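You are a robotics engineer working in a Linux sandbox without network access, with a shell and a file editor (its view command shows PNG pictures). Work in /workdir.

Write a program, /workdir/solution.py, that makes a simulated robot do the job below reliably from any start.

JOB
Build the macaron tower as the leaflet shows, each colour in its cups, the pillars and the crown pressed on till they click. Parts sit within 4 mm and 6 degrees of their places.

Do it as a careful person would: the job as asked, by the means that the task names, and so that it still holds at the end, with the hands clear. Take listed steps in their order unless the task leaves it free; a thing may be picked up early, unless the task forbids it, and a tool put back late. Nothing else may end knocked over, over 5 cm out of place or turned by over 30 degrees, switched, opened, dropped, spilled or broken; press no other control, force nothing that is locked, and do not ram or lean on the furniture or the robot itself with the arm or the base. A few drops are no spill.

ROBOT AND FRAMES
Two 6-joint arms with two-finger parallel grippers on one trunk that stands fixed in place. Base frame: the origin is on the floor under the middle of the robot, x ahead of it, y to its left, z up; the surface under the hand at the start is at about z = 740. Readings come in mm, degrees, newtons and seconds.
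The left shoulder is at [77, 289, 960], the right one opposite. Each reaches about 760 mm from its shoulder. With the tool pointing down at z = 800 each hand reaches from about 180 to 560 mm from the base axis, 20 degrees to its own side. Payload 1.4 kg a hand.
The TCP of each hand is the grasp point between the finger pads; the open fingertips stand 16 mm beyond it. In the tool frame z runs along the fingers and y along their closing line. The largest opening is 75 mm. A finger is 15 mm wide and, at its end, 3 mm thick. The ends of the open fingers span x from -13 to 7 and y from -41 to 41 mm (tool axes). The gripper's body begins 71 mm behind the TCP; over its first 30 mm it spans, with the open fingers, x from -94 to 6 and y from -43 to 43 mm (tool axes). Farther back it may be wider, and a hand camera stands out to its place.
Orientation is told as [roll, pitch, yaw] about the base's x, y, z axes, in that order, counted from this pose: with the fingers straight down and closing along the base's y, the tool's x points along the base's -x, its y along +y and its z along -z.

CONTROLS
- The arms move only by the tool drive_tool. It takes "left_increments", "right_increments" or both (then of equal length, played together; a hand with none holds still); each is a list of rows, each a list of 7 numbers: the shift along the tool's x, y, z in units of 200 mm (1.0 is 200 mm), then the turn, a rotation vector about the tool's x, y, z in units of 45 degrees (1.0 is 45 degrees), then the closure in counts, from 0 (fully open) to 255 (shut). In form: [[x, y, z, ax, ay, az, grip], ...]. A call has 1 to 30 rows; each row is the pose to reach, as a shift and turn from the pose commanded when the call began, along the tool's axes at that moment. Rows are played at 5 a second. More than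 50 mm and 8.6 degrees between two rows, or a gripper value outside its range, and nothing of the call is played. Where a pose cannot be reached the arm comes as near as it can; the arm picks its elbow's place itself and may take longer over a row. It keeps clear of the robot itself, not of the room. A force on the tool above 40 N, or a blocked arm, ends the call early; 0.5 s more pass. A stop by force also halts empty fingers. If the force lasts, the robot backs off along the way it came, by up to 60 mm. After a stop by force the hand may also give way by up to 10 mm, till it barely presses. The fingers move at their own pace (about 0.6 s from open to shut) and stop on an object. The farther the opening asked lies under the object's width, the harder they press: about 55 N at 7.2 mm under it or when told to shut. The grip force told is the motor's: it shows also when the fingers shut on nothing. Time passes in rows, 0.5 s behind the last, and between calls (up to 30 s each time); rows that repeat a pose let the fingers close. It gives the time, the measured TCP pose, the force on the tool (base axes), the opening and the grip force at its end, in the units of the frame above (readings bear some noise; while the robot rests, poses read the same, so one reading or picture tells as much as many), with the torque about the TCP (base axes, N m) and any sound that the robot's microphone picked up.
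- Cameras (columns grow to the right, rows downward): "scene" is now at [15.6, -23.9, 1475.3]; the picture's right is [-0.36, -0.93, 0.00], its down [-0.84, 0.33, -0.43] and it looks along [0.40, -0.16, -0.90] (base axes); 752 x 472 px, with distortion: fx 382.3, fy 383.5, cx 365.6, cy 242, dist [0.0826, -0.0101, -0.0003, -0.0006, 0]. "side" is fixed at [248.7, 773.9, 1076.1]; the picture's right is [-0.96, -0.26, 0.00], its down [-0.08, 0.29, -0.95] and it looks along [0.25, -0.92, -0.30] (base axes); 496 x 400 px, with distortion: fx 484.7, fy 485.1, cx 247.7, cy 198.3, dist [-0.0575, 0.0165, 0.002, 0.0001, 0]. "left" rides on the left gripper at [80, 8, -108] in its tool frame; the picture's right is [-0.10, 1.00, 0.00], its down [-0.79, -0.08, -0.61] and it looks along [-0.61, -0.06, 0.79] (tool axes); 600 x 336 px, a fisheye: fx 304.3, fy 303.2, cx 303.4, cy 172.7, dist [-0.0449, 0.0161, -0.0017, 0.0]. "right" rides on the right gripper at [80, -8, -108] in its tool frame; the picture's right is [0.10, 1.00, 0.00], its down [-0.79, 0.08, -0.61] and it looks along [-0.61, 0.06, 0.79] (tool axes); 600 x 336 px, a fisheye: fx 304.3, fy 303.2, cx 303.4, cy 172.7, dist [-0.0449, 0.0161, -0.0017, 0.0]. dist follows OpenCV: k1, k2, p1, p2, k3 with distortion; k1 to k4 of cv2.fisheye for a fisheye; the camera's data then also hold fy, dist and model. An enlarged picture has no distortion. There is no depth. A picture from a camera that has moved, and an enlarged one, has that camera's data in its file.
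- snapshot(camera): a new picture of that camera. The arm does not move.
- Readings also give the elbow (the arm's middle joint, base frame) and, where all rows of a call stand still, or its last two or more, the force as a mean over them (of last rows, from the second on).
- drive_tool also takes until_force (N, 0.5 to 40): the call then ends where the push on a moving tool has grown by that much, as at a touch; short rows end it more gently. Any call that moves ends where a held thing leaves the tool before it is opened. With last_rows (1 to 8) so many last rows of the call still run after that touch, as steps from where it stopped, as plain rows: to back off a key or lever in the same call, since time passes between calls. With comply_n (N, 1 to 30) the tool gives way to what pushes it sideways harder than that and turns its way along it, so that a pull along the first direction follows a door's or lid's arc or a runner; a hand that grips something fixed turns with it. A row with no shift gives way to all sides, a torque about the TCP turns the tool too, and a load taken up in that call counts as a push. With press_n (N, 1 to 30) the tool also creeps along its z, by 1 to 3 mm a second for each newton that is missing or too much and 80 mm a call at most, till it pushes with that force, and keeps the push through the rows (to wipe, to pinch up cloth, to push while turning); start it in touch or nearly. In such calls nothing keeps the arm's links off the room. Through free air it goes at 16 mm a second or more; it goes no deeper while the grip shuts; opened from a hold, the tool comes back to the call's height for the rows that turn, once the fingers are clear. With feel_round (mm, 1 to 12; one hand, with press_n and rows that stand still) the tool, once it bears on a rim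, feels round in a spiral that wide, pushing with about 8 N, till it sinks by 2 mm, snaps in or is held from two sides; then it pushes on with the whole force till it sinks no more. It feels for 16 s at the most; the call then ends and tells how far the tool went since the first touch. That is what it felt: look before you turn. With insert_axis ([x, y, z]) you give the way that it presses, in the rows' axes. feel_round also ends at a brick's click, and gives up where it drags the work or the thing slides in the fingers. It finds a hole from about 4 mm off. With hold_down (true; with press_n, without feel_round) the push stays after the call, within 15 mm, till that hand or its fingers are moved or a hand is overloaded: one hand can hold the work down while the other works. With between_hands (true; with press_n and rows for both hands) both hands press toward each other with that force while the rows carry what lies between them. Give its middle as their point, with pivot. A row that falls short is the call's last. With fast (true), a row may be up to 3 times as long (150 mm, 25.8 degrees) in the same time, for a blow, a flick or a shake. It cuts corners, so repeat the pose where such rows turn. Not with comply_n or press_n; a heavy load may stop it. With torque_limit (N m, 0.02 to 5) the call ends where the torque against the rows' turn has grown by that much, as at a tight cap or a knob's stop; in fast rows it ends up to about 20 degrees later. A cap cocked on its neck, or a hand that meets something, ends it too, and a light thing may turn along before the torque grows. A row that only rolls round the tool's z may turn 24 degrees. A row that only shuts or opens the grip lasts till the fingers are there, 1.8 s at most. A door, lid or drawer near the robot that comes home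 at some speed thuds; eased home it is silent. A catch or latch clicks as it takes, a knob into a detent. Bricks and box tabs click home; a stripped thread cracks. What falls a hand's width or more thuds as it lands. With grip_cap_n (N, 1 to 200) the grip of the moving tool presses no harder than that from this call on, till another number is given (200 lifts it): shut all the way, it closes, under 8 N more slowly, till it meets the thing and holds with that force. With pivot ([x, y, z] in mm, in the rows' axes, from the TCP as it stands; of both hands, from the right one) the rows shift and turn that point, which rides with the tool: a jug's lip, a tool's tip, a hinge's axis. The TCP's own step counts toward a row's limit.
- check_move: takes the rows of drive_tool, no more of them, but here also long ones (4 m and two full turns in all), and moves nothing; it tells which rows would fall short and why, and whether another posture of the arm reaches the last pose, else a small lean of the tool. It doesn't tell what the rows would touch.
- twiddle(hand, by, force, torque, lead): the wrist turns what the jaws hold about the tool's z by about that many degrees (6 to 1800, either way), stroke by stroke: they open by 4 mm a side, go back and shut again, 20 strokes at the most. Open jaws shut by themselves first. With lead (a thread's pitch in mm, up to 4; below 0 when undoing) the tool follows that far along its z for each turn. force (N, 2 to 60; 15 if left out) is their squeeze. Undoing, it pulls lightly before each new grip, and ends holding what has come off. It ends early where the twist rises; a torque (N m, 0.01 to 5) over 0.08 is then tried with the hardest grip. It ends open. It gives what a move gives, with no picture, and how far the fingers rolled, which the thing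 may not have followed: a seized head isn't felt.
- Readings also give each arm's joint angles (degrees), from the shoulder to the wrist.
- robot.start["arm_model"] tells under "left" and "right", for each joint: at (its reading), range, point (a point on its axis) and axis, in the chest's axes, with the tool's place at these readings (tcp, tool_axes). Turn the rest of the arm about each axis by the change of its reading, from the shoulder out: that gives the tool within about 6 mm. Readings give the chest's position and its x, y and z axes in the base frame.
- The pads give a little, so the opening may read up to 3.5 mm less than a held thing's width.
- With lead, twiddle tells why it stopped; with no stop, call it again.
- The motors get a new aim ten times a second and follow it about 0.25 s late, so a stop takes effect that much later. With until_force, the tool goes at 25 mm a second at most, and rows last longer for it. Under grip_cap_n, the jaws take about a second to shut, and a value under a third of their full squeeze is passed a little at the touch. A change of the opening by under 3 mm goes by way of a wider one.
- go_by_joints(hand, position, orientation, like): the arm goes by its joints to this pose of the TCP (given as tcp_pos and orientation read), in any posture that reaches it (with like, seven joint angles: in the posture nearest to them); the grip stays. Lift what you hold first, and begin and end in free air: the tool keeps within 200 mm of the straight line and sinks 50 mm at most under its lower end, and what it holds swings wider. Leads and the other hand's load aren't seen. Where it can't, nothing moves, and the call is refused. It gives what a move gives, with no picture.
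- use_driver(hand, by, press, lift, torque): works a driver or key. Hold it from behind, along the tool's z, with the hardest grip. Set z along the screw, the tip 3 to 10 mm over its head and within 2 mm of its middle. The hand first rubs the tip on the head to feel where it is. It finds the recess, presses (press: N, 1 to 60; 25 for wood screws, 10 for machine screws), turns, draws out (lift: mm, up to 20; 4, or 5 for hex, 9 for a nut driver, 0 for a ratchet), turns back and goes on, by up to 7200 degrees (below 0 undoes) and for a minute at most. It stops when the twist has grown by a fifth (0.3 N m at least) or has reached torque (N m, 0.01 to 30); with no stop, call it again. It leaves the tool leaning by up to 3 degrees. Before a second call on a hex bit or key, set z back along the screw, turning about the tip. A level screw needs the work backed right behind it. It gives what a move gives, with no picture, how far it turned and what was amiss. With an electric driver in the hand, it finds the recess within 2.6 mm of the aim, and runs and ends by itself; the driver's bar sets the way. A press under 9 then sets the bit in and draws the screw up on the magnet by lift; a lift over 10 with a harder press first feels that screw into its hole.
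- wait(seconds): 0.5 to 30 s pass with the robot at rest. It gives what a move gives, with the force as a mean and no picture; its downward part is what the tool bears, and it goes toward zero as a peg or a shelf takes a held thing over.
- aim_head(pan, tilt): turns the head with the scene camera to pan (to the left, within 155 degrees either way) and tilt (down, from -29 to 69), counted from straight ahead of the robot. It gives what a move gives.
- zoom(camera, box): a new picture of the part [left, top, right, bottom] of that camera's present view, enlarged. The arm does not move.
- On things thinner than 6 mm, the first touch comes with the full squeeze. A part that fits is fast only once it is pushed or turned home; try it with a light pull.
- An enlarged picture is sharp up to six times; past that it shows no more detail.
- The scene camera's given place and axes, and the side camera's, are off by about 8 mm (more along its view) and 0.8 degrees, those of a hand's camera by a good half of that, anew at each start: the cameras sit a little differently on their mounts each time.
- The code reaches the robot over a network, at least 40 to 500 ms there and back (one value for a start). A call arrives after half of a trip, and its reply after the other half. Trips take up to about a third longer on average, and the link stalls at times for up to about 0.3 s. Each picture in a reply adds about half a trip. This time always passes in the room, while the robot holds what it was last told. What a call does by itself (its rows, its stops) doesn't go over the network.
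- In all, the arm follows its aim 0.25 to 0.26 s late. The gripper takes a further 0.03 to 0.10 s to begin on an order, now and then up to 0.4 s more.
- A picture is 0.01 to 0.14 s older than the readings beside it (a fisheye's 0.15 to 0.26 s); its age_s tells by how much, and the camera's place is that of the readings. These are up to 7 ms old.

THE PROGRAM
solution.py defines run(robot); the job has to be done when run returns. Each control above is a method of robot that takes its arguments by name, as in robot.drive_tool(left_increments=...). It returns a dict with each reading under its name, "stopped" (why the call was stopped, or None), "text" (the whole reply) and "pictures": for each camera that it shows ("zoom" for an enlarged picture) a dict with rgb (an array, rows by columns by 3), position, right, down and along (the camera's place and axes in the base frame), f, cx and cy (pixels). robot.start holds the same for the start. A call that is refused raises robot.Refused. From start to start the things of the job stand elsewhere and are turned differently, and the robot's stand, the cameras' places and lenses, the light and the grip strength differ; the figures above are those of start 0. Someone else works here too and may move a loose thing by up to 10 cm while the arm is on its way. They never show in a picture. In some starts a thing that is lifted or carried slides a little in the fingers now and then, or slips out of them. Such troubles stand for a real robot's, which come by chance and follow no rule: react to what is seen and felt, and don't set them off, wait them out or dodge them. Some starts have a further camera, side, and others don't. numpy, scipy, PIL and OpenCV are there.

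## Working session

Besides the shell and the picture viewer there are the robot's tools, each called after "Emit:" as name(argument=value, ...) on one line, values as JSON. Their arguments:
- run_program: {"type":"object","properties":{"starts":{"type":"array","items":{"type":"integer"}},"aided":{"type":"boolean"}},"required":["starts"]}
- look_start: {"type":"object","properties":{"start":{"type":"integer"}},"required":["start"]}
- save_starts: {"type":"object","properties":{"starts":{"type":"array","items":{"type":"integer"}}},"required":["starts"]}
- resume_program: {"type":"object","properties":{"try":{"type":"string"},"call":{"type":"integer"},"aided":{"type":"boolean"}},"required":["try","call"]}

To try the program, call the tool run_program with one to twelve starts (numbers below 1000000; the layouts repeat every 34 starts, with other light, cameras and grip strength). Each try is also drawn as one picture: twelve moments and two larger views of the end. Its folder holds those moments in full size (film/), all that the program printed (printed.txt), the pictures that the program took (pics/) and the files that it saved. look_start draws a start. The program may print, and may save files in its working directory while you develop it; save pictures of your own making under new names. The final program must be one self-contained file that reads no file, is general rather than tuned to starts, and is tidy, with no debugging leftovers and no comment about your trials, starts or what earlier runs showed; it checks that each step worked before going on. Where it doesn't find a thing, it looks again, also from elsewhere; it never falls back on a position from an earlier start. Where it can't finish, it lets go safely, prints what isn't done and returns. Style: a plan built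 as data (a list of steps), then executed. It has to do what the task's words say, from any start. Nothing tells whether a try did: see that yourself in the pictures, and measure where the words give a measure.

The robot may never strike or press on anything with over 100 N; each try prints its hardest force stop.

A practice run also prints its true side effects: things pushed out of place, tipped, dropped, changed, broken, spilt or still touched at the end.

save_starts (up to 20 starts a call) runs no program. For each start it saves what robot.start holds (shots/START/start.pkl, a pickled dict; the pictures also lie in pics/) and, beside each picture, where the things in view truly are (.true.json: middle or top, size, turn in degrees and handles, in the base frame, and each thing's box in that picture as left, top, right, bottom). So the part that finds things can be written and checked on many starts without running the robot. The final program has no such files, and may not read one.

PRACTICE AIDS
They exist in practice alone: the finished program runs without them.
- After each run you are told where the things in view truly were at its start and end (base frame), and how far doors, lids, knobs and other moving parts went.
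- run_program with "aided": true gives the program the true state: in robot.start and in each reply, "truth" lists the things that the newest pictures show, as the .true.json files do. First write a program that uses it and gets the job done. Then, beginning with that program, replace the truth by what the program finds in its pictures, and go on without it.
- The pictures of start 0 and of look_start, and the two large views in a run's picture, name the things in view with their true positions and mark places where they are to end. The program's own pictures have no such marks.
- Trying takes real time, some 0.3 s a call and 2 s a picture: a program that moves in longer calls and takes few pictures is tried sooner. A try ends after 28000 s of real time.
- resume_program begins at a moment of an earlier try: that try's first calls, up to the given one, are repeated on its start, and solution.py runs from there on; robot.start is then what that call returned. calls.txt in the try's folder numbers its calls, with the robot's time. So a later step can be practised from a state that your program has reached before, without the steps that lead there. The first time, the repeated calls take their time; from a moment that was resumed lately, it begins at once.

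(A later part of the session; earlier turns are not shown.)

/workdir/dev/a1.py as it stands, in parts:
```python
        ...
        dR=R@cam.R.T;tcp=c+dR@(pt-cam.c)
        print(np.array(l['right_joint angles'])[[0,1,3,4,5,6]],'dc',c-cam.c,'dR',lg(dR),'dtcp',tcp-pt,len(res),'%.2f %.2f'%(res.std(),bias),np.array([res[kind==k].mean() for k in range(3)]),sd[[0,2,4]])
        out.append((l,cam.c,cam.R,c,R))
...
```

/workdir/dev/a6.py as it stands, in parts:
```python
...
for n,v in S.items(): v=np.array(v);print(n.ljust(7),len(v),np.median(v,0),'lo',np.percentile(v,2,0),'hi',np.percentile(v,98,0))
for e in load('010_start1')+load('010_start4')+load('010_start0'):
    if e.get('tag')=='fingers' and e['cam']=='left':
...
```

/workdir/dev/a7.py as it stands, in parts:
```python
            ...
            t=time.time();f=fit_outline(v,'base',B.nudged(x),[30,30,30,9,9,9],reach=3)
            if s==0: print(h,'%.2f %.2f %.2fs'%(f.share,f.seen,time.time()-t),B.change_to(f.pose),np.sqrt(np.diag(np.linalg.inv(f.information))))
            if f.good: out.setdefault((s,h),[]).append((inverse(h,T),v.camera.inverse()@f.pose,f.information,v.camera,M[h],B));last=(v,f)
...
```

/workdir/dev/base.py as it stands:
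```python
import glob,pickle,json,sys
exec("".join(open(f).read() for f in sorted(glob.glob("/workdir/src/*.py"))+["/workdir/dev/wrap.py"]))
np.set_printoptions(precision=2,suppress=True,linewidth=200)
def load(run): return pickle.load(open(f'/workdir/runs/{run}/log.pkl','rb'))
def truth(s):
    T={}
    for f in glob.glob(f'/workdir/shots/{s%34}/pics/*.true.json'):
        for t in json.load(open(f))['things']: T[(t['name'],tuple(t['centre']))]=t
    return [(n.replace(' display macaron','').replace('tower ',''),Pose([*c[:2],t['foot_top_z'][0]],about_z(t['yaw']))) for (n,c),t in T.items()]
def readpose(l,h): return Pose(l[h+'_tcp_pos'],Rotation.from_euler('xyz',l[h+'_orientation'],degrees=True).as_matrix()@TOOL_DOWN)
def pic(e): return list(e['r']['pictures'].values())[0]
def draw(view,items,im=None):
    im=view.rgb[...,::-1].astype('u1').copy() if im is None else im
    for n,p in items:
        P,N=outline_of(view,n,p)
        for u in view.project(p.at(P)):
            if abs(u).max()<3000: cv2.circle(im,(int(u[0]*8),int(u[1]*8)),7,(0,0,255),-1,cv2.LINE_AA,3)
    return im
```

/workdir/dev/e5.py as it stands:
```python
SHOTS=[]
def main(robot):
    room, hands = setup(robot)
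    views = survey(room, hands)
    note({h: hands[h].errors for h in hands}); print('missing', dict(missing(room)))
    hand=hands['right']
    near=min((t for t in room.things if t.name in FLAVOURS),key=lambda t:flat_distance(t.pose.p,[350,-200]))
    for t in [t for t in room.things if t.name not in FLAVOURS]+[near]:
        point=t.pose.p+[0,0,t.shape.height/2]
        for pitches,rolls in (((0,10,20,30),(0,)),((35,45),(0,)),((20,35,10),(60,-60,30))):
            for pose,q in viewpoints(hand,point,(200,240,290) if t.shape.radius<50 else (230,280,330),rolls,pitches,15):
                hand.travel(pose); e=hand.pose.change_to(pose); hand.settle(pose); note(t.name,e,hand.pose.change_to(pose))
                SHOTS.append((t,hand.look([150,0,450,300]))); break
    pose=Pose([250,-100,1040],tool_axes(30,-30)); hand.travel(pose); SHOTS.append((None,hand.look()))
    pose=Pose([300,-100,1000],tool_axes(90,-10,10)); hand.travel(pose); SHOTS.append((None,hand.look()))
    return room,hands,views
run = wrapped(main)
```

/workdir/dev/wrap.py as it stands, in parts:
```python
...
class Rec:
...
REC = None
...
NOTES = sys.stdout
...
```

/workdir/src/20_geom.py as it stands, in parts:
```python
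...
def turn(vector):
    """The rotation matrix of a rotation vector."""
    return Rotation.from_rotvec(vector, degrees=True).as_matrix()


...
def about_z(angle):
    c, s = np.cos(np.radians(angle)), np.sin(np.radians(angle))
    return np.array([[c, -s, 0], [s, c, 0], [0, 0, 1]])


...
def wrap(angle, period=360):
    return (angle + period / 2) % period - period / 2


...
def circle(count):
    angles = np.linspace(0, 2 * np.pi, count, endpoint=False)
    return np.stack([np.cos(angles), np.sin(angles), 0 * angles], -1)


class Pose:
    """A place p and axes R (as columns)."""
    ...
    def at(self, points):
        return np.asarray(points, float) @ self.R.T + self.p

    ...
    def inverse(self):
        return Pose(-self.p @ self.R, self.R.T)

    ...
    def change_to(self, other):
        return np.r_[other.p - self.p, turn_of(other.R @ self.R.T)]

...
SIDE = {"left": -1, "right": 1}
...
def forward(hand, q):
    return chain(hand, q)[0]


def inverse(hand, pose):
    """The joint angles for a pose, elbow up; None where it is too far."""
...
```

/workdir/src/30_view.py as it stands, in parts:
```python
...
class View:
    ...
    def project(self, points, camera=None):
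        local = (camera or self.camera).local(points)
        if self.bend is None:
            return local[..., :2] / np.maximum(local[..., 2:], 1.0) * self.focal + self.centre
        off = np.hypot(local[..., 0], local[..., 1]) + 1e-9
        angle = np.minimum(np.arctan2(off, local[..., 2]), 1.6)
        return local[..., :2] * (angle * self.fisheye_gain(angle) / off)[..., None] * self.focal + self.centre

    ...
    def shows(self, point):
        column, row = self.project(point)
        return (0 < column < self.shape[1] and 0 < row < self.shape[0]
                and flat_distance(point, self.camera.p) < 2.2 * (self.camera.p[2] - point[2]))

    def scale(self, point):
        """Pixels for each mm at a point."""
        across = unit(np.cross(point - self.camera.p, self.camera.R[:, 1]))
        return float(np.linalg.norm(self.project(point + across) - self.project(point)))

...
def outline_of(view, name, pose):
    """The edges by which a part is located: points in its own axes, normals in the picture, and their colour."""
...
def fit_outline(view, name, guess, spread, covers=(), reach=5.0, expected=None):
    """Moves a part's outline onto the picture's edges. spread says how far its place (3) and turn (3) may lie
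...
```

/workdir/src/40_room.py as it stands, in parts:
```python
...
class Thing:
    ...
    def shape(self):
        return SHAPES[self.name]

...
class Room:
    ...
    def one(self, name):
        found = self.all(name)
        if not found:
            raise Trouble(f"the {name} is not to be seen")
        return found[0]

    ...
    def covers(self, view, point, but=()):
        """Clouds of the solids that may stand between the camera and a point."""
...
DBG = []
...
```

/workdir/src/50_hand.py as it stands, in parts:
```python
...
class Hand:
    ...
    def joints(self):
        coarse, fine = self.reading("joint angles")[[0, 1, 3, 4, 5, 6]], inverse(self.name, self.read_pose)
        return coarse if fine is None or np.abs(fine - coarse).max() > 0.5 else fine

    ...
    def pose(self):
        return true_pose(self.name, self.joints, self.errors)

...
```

```bash
cd /workdir && cat runs/012_start31/notes.txt | cut -c1-200 | head -24; cat runs/012_start24/notes.txt | cut -c1-250; cat > dev/rp.py <<'E'
exec(open('/workdir/dev/base.py').read())
def replay(run,tail,upto=10**9):
    global REC
    g=globals();exec(open(tail).read(),g);REC=Rec(None,run,upto)
    try: return g['main'](REC)
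    except (SystemExit,Trouble,AssertionError) as e:
        tb=e.__traceback__;L={}
        while tb:
            for k,v in tb.tb_frame.f_locals.items(): L.setdefault(k,v)
            tb=tb.tb_next
        print('ended:',repr(e));return L
def crop(v,P,half,size=300,items=()):
    u=v.project(P);k=half*v.scale(P);f=size/(2*k);M=np.array([[f,0,size/2-f*u[0]],[0,f,size/2-f*u[1]]])
    im=cv2.warpAffine(np.ascontiguousarray(v.rgb[...,::-1]),M,(size,size),flags=cv2.INTER_CUBIC).clip(0,255).astype('u1')
    for n,p in items:
        for w in v.project(p.at(outline_of(v,n,p)[0]))@M[:,:2].T+M[:,2]:
            if abs(w).max()<3000: cv2.circle(im,(int(w[0]*8),int(w[1]*8)),7,(0,0,255),-1,cv2.LINE_AA,3)
    return im
def sheet(ims,n,out='/workdir/dev/t.png'):
    ims=list(ims);h=max(i.shape[0] for i in ims);w=max(i.shape[1] for i in ims)
    ims=[cv2.copyMakeBorder(i,0,h-i.shape[0],0,w-i.shape[1],0) for i in ims]
    while len(ims)%n: ims.append(ims[0]*0)
    cv2.imwrite(out,np.vstack([np.hstack(ims[i:i+n]) for i in range(0,len(ims),n)]))
E
cat > dev/a14.py <<'E'
exec(open('dev/rp.py').read())
import io;NOTES=io.StringIO()
L=replay('012_start31','dev/e5.py');print([d for d in DBG if 'pillar' in d[0]]);ims=[]
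for t,v in SHOTS:
    f=fit_outline(v,t.name,t.pose,[10,10,4,1,1,8],L['room'].covers(v,t.pose.p,[t]));print(t.name,'%.2f %.2f'%(f.share,f.seen),t.pose.change_to(f.pose))
    ims.append(crop(v,t.pose.p+[0,0,t.shape.height/2],max(t.shape.radius,t.shape.height/2)*1.3,300,[(t.name,f.pose)]))
sheet(ims,6)
E
python3 dev/a14.py
```

```text
[49] {'left': array([ -3.4,  -0.5,   0.5,  -0.1,   0. ,   2.2,  -0. ,   1.1,   0.6,   0.8,  -0.3,   0. , -26.5,  -2.2,   3.8]), 'right': array([-0. ,  0.1,  0.1, -0.6, -3.3, -0.3,  0. ,  0.5,  0.5,  0
[53] base [-0.1  0.7  3.6  0.4 -0.4 -0.1] [ 1.6 -1.  -1.  -0.2 -0.3 -0.1]
[56] base [-1.6 -0.6 -1.6 -0.1  0.4 -0.2] [-0.6 -0.1  0.2 -0.1  0.1  0.1]
[59] large tier [ 2.2 -1.1 -0.5  0.2 -0.1 -0.3] [-0.7  0.3 -0.  -0.3 -0.1  0. ]
[64] large tier [-1.3  0.4  0.6 -0.5 -0.   0.4] [ 1.3  0.4  0.7  0.1 -0.1  0.3]
[69] large tier [-0.5 -1.8  0.3 -0.4 -0.2 -0.3] [-0.2 -0.5  0.1 -0.  -0.   0. ]
[74] small tier [-1.6  0.3 -3.3  0.3  0.2 -0.2] [ 1.3 -3.1  9.4 -0.7 -0.1 -0.2]
[76] small tier [ 0.   0.3 -0.6  0.2 -0.4  0.4] [ 0.   0.3 -0.6  0.2 -0.4  0.4]
[81] small tier [-0.4  1.7 -3.8  0.2  0.7  0. ] [-1.   0.4 -2.9 -0.2  0.3 -0. ]
[86] crown [-1.4 -1.4  0.7 -0.2  0.4 -0.1] [ 2.   0.7 -0.   0.1 -0.3 -0.2]
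[91] crown [-1.5 -0.1 -0.7 -0.2  0.2 -0.2] [-1.7  0.3 -1.5  0.2  0.2 -0.1]
[96] crown [ 2.5 -1.1  2.8 -0.3 -0.4  0.3] [-1.  -0.1 -1.3 -0.6  0.3 -0.3]
[101] short pillar [-0.3 -1.2 -1.7  0.2  0.2 -0.2] [-1.3 -1.2  0.4 -0.1  0.2  0.1]
[105] short pillar [ 1.1  0.7  1.7  0.2 -0.4  0.3] [-0.1  0.1 -0.2 -0.1 -0.2 -0. ]
[110] short pillar [-0.5  0.3 -0.9  0.2 -0.   0.2] [-0.9 -1.6 -0.1 -0.3  0.4 -0. ]
[113] purple [-0.9  0.6 -3.7  0.   0.2 -0.1] [ 0.4  0.1  0.4  0.1  0.1 -0.1]
[118] purple [ 1.1  0.4  3.   0.2 -0.7  0.3] [-1.  -0.3 -0.1  0.1  0.2  0.1]
[120] purple [ 0.7 -0.2  0.2 -0.1  0.2  0.1] [ 0.7 -0.2  0.2 -0.1  0.2  0.1]
[47] {'left': array([ -0.5,  -0.9,   0.4,   0.8,  -0.2,   1.7,  -0. ,   0.9,   0.5,   0.5,   0. ,  -0. , -15.6,  -0.7,   1.1]), 'right': array([ 0. , -1.6,  1.4,  3.1, -0.8,  0.6,  0. ,  1.6,  0.7,  1. , -0.7, -0. ,  0.4,  0.1,  3.3])}
[55] base [ 311.1  209.4 -261.7   -4.8   42.2   27.3] [ 101.2  264.8 -355.7    1.   133.4   18.1]
missing {'long pillar': 1}
ended: Trouble('a pose is out of reach')
[('short pillar', np.float64(0.97), True, True), ('short pillar', np.float64(0.46), False, True), ('long pillar', -1.0, True, False), ('long pillar', -1.0, True, True), ('long pillar', -1.0, True, False), ('long pillar', -1.0, True, False), ('long pillar', -1.0, True, False), ('long pillar', -1.0, True, False), ('long pillar', -1.0, True, True), ('long pillar', -1.0, True, True), ('long pillar', -1.0, True, True), ('long pillar', -1.0, True, True), ('long pillar', -1.0, True, False), ('long pillar', -1.0, True, True), ('long pillar', -1.0, True, False), ('long pillar', -1.0, True, False), ('long pillar', -1.0, True, False), ('long pillar', -1.0, True, False), ('long pillar', -1.0, True, True), ('long pillar', -1.0, True, True), ('long pillar', -1.0, True, True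), ('long pillar', -1.0, True, False), ('long pillar', -1.0, True, False), ('long pillar', -1.0, True, False), ('long pillar', -1.0, True, True), ('long pillar', -1.0, True, True), ('long pillar', -1.0, True, False), ('long pillar', -1.0, True, False), ('long pillar', -1.0, True, False), ('short pillar', -1.0, False, False), ('short pillar', -1.0, False, True), ('short pillar', -1.0, False, False), ('short pillar', -1.0, False, False), ('short pillar', -1.0, False, False), ('short pillar', -1.0, False, True), ('short pillar', -1.0, False, False), ('short pillar', -1.0, False, False), ('short pillar', -1.0, False, False), ('short pillar', -1.0, False, False), ('short pillar', -1.0, False, True), ('short pillar', -1.0, False, True), ('short pillar', -1.0, False, True), ('short pillar', -1.0, False, False), ('short pillar', -1.0, False, False), ('short pillar', -1.0, False, False), ('short pillar', -1.0, False, True), ('short pillar', -1.0, False, False), ('short pillar', -1.0, False, False), ('short pillar', -1.0, False, False)]
base 1.00 0.96 [-2.68 -0.53  1.14  0.1   0.42  0.13]
base 0.98 0.95 [-3.57 -0.16  2.09 -0.13  0.15 -0.21]
large tier 0.99 0.99 [-13.01  -2.16  -0.26   0.3    0.62   0.09]
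large tier 0.99 1.00 [-14.86  -4.57   1.91  -1.52   1.07  -0.52]
large tier 0.98 0.98 [-11.48  -4.4    2.92  -0.92   1.01  -0.13]
small tier 0.97 0.97 [-6.75 -5.14  1.5  -0.44  0.23 -0.05]
small tier 1.00 1.00 [-8.15 -4.34  2.55 -0.91  0.74 -0.38]
small tier 0.94 1.00 [-7.08 -9.57  2.98 -1.04  0.31 -0.59]
crown 0.85 1.00 [-6.34 -3.94  4.26 -0.02 -0.11  1.05]
crown 0.72 1.00 [-5.3  -0.82  5.56 -1.13 -0.39  0.58]
crown 0.73 1.00 [-4.77 -4.87  8.62 -0.38  0.45  0.62]
short pillar 0.00 1.00 [0. 0. 0. 0. 0. 0.]
short pillar 0.00 1.00 [0. 0. 0. 0. 0. 0.]
short pillar 0.76 1.00 [-0.51 -6.93  0.09 -0.72 -0.22 -0.07]
purple 1.00 1.00 [-0.46 -6.52  1.95 -0.02 -0.11 -0.08]
purple 1.00 1.00 [ 0.12 -6.79  2.77 -0.38 -0.06 -0.84]
purple 0.99 1.00 [ 1.63 -7.2   4.81 -0.14  0.14  0.42]
```

View /workdir/dev/t.png

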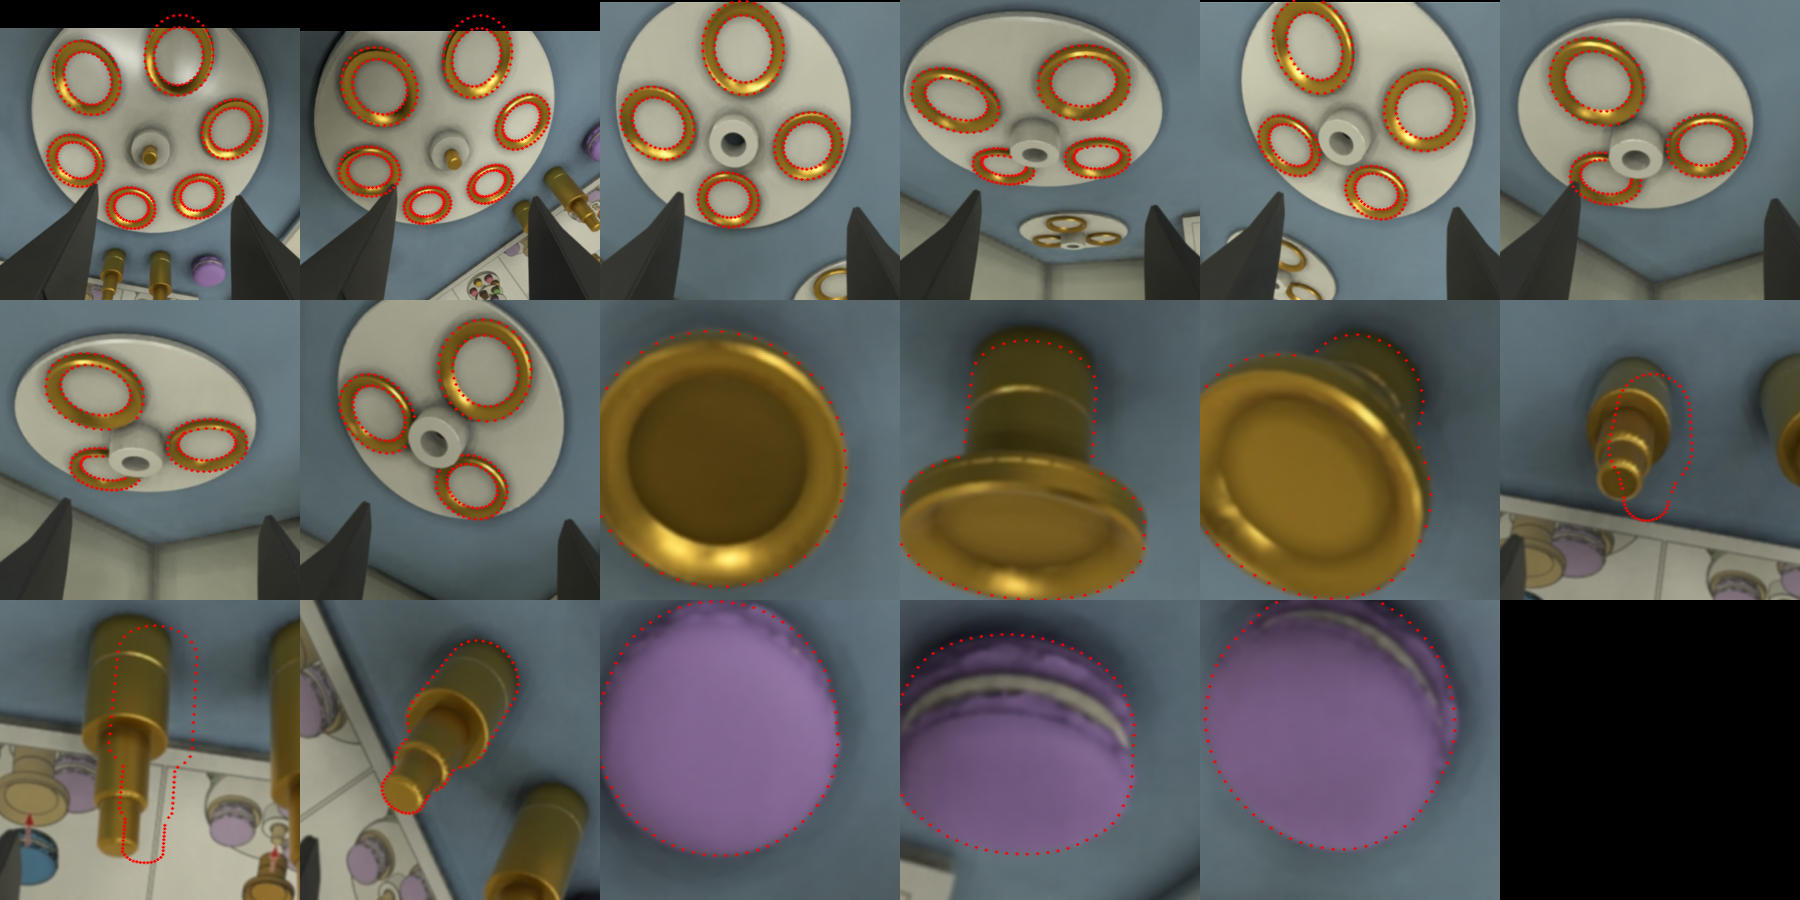

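```bash
cd /workdir && cat > dev/calls.py <<'E'
import pickle,sys,numpy as np
np.set_printoptions(precision=1,suppress=True,linewidth=220)
L=pickle.load(open(f'/workdir/runs/{sys.argv[1]}/log.pkl','rb'));a,b=int(sys.argv[2]),int(sys.argv[3])
for i,e in enumerate(L):
    if a<=i<=b:
        r=e['r'];k=e.get('k',{});h='left' if 'left_increments' in k or k.get('camera')=='left' else 'right'
        opts={x:y for x,y in k.items() if 'increments' not in x}
        extra=[l for l in r.get('text','').split('\n') if not l.startswith(('t:','left_','right_','chest','head','left j','right j'))]
        if e['c'] in('snapshot','zoom'): print(i,e['c'],h);continue
        print(i,e['c'],h,len(k.get(h+'_increments',[])),opts or '','t',r.get('t'),r.get(h+'_tcp_pos'),'q',np.array(r[h+'_joint angles'])[[0,1,3,4,5,6]],'F',r.get(h+'_contact_force'),'w',r.get(h+'_grip_width'),r.get(h+'_grasp_force'),*extra)
E
python3 dev/calls.py 012_start24 45 60 | cut -c1-420
cat > dev/a15.py <<'E'
exec(open('dev/rp.py').read())
import io;NOTES=io.StringIO()
L=replay('012_start31','dev/e5.py');room=L['room'];T=truth(31);B=room.one('base').pose;TB=dict(T)['base'];print(B.p,B.yaw,{h:x.errors for h,x in L['hands'].items()})
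G=Pose(B.p,about_z(wrap(B.yaw-TB.yaw,60)))@Pose(-TB.p)
for i,v in enumerate(L['views']):
    o=[]
    for n,p in T:
        if n in('base','large tier') or (n=='purple' and p.p[1]<0):
            g=G@p
            if n=='large tier': g=Pose(g.p,room.one(n).pose.R)
            if v.shows(g.p):
                f=fit_outline(v,n,g,[15,15,5,2,2,8],reach=9);
                if f.good:o.append((n[:3],g.change_to(f.pose)[[0,1,2,5]]))
    print(i,v.joints.round(),*[f'{a}{b}' for a,b in o])
E
python3 dev/a15.py
```

```text
45 drive_tool left 9  t 66.9 [515.1, 276.4, 968.7] q [ 3.1 41.3 50.1 74.7 90.1 -0.3] F [-5.3, 0.0, -2.6] w 75.2 0.1
46 snapshot left
47 drive_tool left 12  t 70.3 [267.0, 474.8, 998.7] q [-36.9   8.4  91.2  79.9  90.2 -19.4] F [3.5, 1.2, 2.5] w 75.2 0.0
48 drive_tool right 16  t 77.5 [188.5, -430.9, 1143.5] q [-67.4 -27.3  90.2  88.7  55.8 -43.4] F [0.4, -1.1, 1.8] w 74.9 0.0 right hand out of reach, approached as far as the arm can: row 6 (row 6: joint 4 at its end (1 is at the shoulder); short by 17.0 mm and 5.0 degrees)
49 drive_tool right 18  t 81.8 [286.4, -455.2, 1185.0] q [-54.7 -58.  150.6 -15.8  70.5  72.6] F [-1.1, -0.1, 2.0] w 74.9 0.1
50 drive_tool right 25  t 83.7 [315.7, -496.4, 1120.6] q [-47.5 -18.7 170.9 -87.9  85.9  85.4] F [-1.3, -0.5, 1.3] w 74.9 0.0 right hand out of reach, approached as far as the arm can: row 6 (row 6: joint 4 at its end (1 is at the shoulder); short by 9.0 mm and 1.0 degrees)
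51 drive_tool right 30  t 89.4 [393.8, -466.0, 1237.0] q [-33.2 -14.5 146.2 -87.6  79.8  19.8] F [-0.4, 2.2, 1.0] w 74.9 0.0 right hand out of reach, approached as far as the arm can: row 25 (row 25: joint 4 at its end (1 is at the shoulder); short by 9.0 mm and 4.0 degrees)
52 drive_tool right 28  t 90.3 [395.6, -469.1, 1239.9] q [-33.1 -13.6 145.4 -88.1  80.3  18.3] F [-2.3, 2.4, -0.4] w 74.9 0.1 right hand out of reach, approached as far as the arm can: row 1 (row 1: joint 4 at its end (1 is at the shoulder); short by 7.0 mm and 3.0 degrees)
53 drive_tool right 9  t 91.2 [397.7, -469.6, 1239.0] q [-33.  -13.1 145.1 -88.1  80.4  18.2] F [-1.3, 0.5, -1.3] w 74.9 0.1 right hand out of reach, approached as far as the arm can: row 1 (row 1: joint 4 at its end (1 is at the shoulder); short by 15.0 mm and 2.0 degrees)
54 drive_tool right 30  t 92.5 [390.7, -466.6, 1247.9] q [-33.1 -14.9 145.2 -87.9  79.9  15.5] F [1.7, -1.7, -0.5] w 74.9 0.0 right hand out of reach, approached as far as the arm can: row 3 (row 3: joint 4 at its end (1 is at the shoulder); short by 6.0 mm and 5.0 degrees)
55 drive_tool right 28  t 93.4 [389.0, -465.4, 1249.7] q [-32.9 -15.5 145.3 -87.6  79.9  14.9] F [2.5, -1.6, -0.5] w 74.9 0.1 right hand out of reach, approached as far as the arm can: row 1 (row 1: joint 4 at its end (1 is at the shoulder); short by 6.0 mm and 2.0 degrees)
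56 zoom right
57 drive_tool right 17  t 94.6 [388.4, -466.6, 1249.6] q [-33.2 -15.5 145.3 -87.5  79.9  14.9] F [2.2, -1.6, -0.8] w 74.9 0.0 right hand out of reach, approached as far as the arm can: row 1 (row 1: joint 4 at its end (1 is at the shoulder); short by 12.0 mm and 3.0 degrees)
58 drive_tool right 3  t 95.5 [387.4, -468.1, 1249.5] q [-33.6 -15.5 145.3 -87.6  79.7  15.3] F [-1.1, 0.1, -0.2] w 74.9 0.1 right hand out of reach, approached as far as the arm can: row 1 (row 1: joint 4 at its end (1 is at the shoulder); short by 18.0 mm and 4.0 degrees)
59 drive_tool right 30  t 96.6 [391.8, -470.6, 1254.7] q [-33.5 -14.1 143.6 -88.1  79.7  15.2] F [-2.6, 1.4, 0.0] w 74.9 0.1 right hand out of reach, approached as far as the arm can: row 2 (row 2: joint 4 at its end (1 is at the shoulder); short by 10.0 mm and 3.0 degrees)
60 drive_tool right 15  t 99.1 [287.8, -599.6, 1288.0] q [-59.4 -11.6 137.6 -87.7  84.5  39.2] F [0.8, 1.6, -0.8] w 74.9 0.1 right hand out of reach, approached as far as the arm can: row 9 (row 9: joint 4 at its end (1 is at the shoulder); short by 10.0 mm and 1.0 degrees)
missing {'long pillar': 1}
ended: Trouble('a pose is out of reach')
[ 288.78 -238.35  740.  ] -57.76281093927394 {'left': array([ -3.45,  -0.46,   0.54,  -0.14,   0.02,   2.16,  -0.  ,   1.14,   0.59,   0.85,  -0.32,   0.  , -26.46,  -2.21,   3.82]), 'right': array([-0.03,  0.08,  0.06, -0.62, -3.26, -0.27,  0.  ,  0.49,  0.48,  0.53,  1.07,  0.  ,  0.03, -0.34,  3.93])}
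0 [ 17.  -6. 103.  82.  90.  17.] bas[-1.27  0.54  0.54 -0.11] lar[-4.04  0.77 -1.44 -0.01] pur[-0.42 -0.59  0.35 -0.07]
1 [  -7.  -53.  137.   76.   84. -105.] bas[-0.61 -5.71  0.48 -0.4 ] pur[-0.61 -9.77 -0.24 -0.37]
2 [  20.   11.  104.   78.   97. -104.] bas[ 0.95 -1.37  0.7   0.27] pur[ 0.43 -1.95  1.23  0.18]
3 [ 14. -17. 129.  63.  93. -85.] bas[ 1.93 -2.59  1.56 -0.19] pur[ 2.49 -4.81  2.41  0.13]
4 [ 18. -15. 128.  63.  93.   3.] bas[-2.09  0.5   1.23  0.1 ] lar[-3.54  0.79  1.84  0.23] pur[-2.29 -0.74  1.31  1.26]
5 [ 15. -13. 125.  63.  92.  86.] bas[-0.83  3.53  1.4  -0.2 ] pur[0.02 2.16 3.18 0.14]
6 [  8.  14. 100.  78.  89. 104.] bas[-2.08  3.22  0.04 -0.39]
7 [50. 18. 82. 80. 93.  2.] pur[ 5.46  1.79 -0.23  0.32]
8 [-37.  11.  91.  77.  93.   1.] lar[-17.84  -3.69   0.38  -0.14]
9 [-31.  22.  88.  44.  94.   2.]
10 [68. 38. 53. 73. 89.  1.] bas[-1.6  -0.46  0.2  -0.37] lar[-6.68 -0.63  0.63 -0.59] pur[-0.71 -1.67  0.14 -0.72]
11 [  37.   10.  104.   42.   58. -100.] bas[-0.85  0.56 -0.57 -0.19]
12 [ 50.  30.  56.  76.  74. -91.] bas[-0.89  0.37 -1.38 -0.32] lar[-6.15 -2.44 -2.63 -0.23]
13 [ 68.  34.  77.  45.  89. -90.] bas[ 0.28  0.35  0.02 -0.17] lar[-3.68 -2.91 -1.   -0.12]
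14 [ 60. -14. 128.  26.  84. -56.] bas[2.07 1.92 0.52 0.19]
15 [69. 13. 81. 62. 89. -4.] bas[-0.99 -0.53  1.15 -0.29] pur[ 0.33 -1.87  0.36  0.29]
16 [ 53.  13. 106.  28.  65.  47.] bas[-0.9  -0.64  0.81  0.12]
17 [24. 26. 83. 45. 90. -2.]
18 [39. 15. 87. 77. 90. -4.] bas[-6.94  1.39 -2.16 -0.66] pur[-7.05  1.86 -0.03  0.81]
19 [ 7.  5. 99. 75. 90. -0.] bas[-6.74  4.57 -7.31 -0.42]
20 [ 5. 18. 93. 42. 90. -2.] pur[-3.71 -1.5  -0.32 -0.18]
```

```bash
cd /workdir && cat > dev/a16.py <<'E'
exec(open('dev/base.py').read())
for run in ('010_start0','010_start4','012_start31','012_start24'):
    L=load(run)
    for h in SIDE:
        D=[]
        for e in L:
            r=e['r']
            if h+'_tcp_pos' in r:
                q=np.array(r[h+'_joint angles'])[[0,1,3,4,5,6]];D.append(forward(h,q).change_to(readpose(r,h)))
        print(run,h,np.mean(D,0),np.std(D,0))
L=load('012_start24');o=readpose(L[47]['r'],'right')
for row in L[48]['k']['right_increments'][:8]:
    row=np.array(row);print(inverse('right',o@Pose(row[:3]*200,turn(row[3:6]*45))))
print(L[47]['r']['right_joint angles'],L[48]['r']['stopped'])
E
python3 dev/a16.py;python3 dev/calls.py 012_start24 17 27 | cut -c1-320
```

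```text
010_start0 left [-0.02 -0.04  0.1   0.   -0.02  0.  ] [0.23 0.22 0.25 0.06 0.05 0.04]
010_start0 right [-0.03  0.02  0.09 -0.    0.   -0.01] [0.2  0.2  0.22 0.05 0.05 0.05]
010_start4 left [ 0.   -0.08 -0.07  0.    0.02 -0.04] [0.25 0.23 0.25 0.05 0.06 0.06]
010_start4 right [-0.03  0.08  0.02  0.01  0.01 -0.  ] [0.23 0.22 0.2  0.04 0.06 0.04]
012_start31 left [0.03 0.01 0.01 0.01 0.   0.01] [0.15 0.21 0.22 0.04 0.05 0.06]
012_start31 right [-0.03  0.02 -0.01 -0.   -0.   -0.  ] [0.24 0.22 0.2  0.04 0.05 0.04]
012_start24 left [ 0.04  0.1  -0.02  0.02 -0.02 -0.01] [0.16 0.16 0.2  0.04 0.04 0.05]
012_start24 right [ 0.01  0.01  0.01 -0.01 -0.01 -0.  ] [0.17 0.23 0.21 0.05 0.05 0.05]
[-41.98  -4.18  78.7   86.45  76.42 -41.47]
[-45.82 -10.99  81.48  86.27  72.83 -39.7 ]
[-51.15 -17.14  84.41  86.23  68.34 -39.19]
[-58.34 -22.49  87.37  86.73  62.64 -40.36]
[-67.76 -26.73  90.22  88.47  55.52 -43.9 ]
[-79.4  -29.37  92.76  92.52  47.33 -50.85]
[-92.44 -29.94  95.03 100.01  39.35 -62.35]
[-105.28  -28.51   97.72  110.66   33.54  -78.23]
[-40.7, -1.5, 0.0, 78.5, 86.3, 77.8, -43.7] None
17 drive_tool right 16  t 24.5 [280.4, -507.4, 1069.8] q [-45.8   2.1  81.   87.   70.8 -82.7] F [-2.9, 2.9, -3.5] w 74.9 0.0 right hand out of reach, approached as far as the arm can: row 8 (row 8: joint 4 at its end (1 is at the shoulder); short by 5.0 mm and 1.0 degrees)
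18 snapshot right
19 drive_tool right 16  t 25.8 [281.7, -511.3, 1067.8] q [-45.9   3.3  80.2  86.9  71.3 -81. ] F [-0.8, 1.5, -2.3] w 74.9 0.1 right hand out of reach, approached as far as the arm can: row 2 (row 2: joint 4 at its end (1 is at the shoulder); short by 5.0 mm and 6.0 degrees)
20 snapshot right
21 drive_tool right 20  t 27.6 [291.9, -498.3, 1086.5] q [-40.8   3.7  75.3  86.6  76.7 -58.9] F [-2.4, 1.0, -2.3] w 74.9 0.0 right hand out of reach, approached as far as the arm can: row 4 (row 4: joint 4 at its end (1 is at the shoulder); short by 6.0 mm and 2.0 degrees)
22 drive_tool right 4  t 29.2 [274.6, -477.2, 1096.0] q [-40.7  -1.4  78.3  86.4  77.7 -43.7] F [2.6, -2.6, 4.0] w 74.9 0.0
23 snapshot right
24 drive_tool left 21  t 34.3 [378.0, -67.4, 939.7] q [49.2 29.1 79.8 40.  90.4  1.1] F [-1.1, 2.9, -0.6] w 75.2 0.0
25 zoom left
26 snapshot left
27 drive_tool left 18  t 39.5 [454.9, 13.9, 1000.8] q [ 38.6  13.2  97.   30.9  82.8 -95.1] F [3.6, -2.5, 0.6] w 75.2 0.1
```

```bash
cd /workdir && python3 dev/calls.py 012_start24 1 16 | cut -c1-320 | grep -v snapshot; python3 - <<'E'
import pickle
st=pickle.load(open('/workdir/shots/0/start.pkl','rb'));print([j['range'] for j in st['arm_model']['right']['joints']] if 'joints' in st['arm_model']['right'] else st['arm_model']['right'])
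L=pickle.load(open('/workdir/runs/012_start24/log.pkl','rb'));print(L[17]['r'].keys())
E
```

```text
1 drive_tool left 14  t 3.5 [250.3, 471.8, 1002.6] q [-38.6   5.2  94.   80.3  90.5 -18.6] F [2.4, 0.6, 1.4] w 75.2 0.0
2 drive_tool right 7  t 5.6 [251.3, -232.3, 1012.0] q [ 16.3  -6.1 103.   82.6  90.3  16.2] F [1.4, 1.1, 1.9] w 74.9 0.0
3 zoom right
5 drive_tool right 17  t 10.5 [407.3, -384.3, 1038.4] q [-14.7   2.4  90.5  69.2  73.  -94.4] F [-1.7, 1.7, -2.1] w 74.9 0.0
7 drive_tool right 8  t 13.2 [511.1, -260.8, 957.7] q [ 10.8  32.9  67.9  70.   90.8 -86.2] F [1.1, -0.5, -0.6] w 74.9 0.1
9 drive_tool right 14  t 17.0 [285.6, -385.0, 950.8] q [-35.9 -19.9 130.4  52.9  54.3 -69.4] F [0.2, -0.5, 0.8] w 74.9 0.0
11 drive_tool right 8  t 19.1 [245.8, -283.4, 953.7] q [  2.6 -45.6 142.6  47.6  83.2 -15.1] F [-0.2, -1.6, 1.2] w 74.9 0.0 right hand out of reach, approached as far as the arm can: row 5 (row 5: the arm would meet the robot's body; short by 13.0 mm and 4.0 degrees)
13 drive_tool right 9  t 20.3 [245.7, -282.4, 953.2] q [  2.9 -45.6 142.7  47.6  83.3 -14.9] F [0.6, -1.4, 0.5] w 74.9 0.0 right hand out of reach, approached as far as the arm can: row 1 (row 1: the arm would meet the robot's body; short by 7.0 mm and 3.0 degrees)
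15 drive_tool right 19  t 21.5 [245.7, -281.9, 953.3] q [  3.1 -45.6 142.7  47.6  83.3 -14.9] F [-0.1, -1.9, 0.6] w 74.9 0.0 right hand out of reach, approached as far as the arm can: row 1 (row 1: the arm would meet the robot's body; short by 11.0 mm and 2.0 degrees)
{'at': [17.75, 15.69, 0.0, 91.22, 73.01, 89.55, 17.8], 'range': [[-148.0, 173.0], [-88.0, 118.0], [0.0, 0.0], [2.0, 175.0], [-88.0, 88.0], [2.0, 178.0], [-118.0, 118.0]], 'point': [[60.0, -300.0, -40.9], [79.0, -293.9, 0.0], [79.0, -293.9, 0.0], [147.1, -272.1, 254.2], [386.9, -195.3, 240.3], [424.6, -183.3, 166.3], [387.0, -195.0, 131.0]], 'axis': [[0.0, 0.0, 1.0], [-0.3049, 0.9524, 0.0], [0.0, 0.0, 0.0], [-0.3049, 0.9524, 0.0], [-0.3049, 0.9524, 0.0], [-0.9524, -0.3049, -0.0013], [-0.0011, 0.0078, -1.0]], 'slides': [False, False, False, False, False, False, False], 'tcp': [342.8, -194.0, 0.0], 'tool_axes': [[-1.0, 0.0008, 0.0011], [0.0008, 1.0, 0.0078], [-0.0011, 0.0078, -1.0]]}
dict_keys(['stopped', 'text', 't', 'left_tcp_pos', 'left_orientation', 'left_contact_force', 'left_torque', 'left_grip_width', 'left_grasp_force', 'left_joint angles', 'left_elbow', 'right_tcp_pos', 'right_orientation', 'right_contact_force', 'right_torque', 'right_grip_width', 'right_grasp_force', 'right_joint angles', 'right_elbow', 'right hand out of reach, approached as far as the arm can', "right joints allow a turn about the tool's z of", 'chest position', 'chest axes', 'pictures'])
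```

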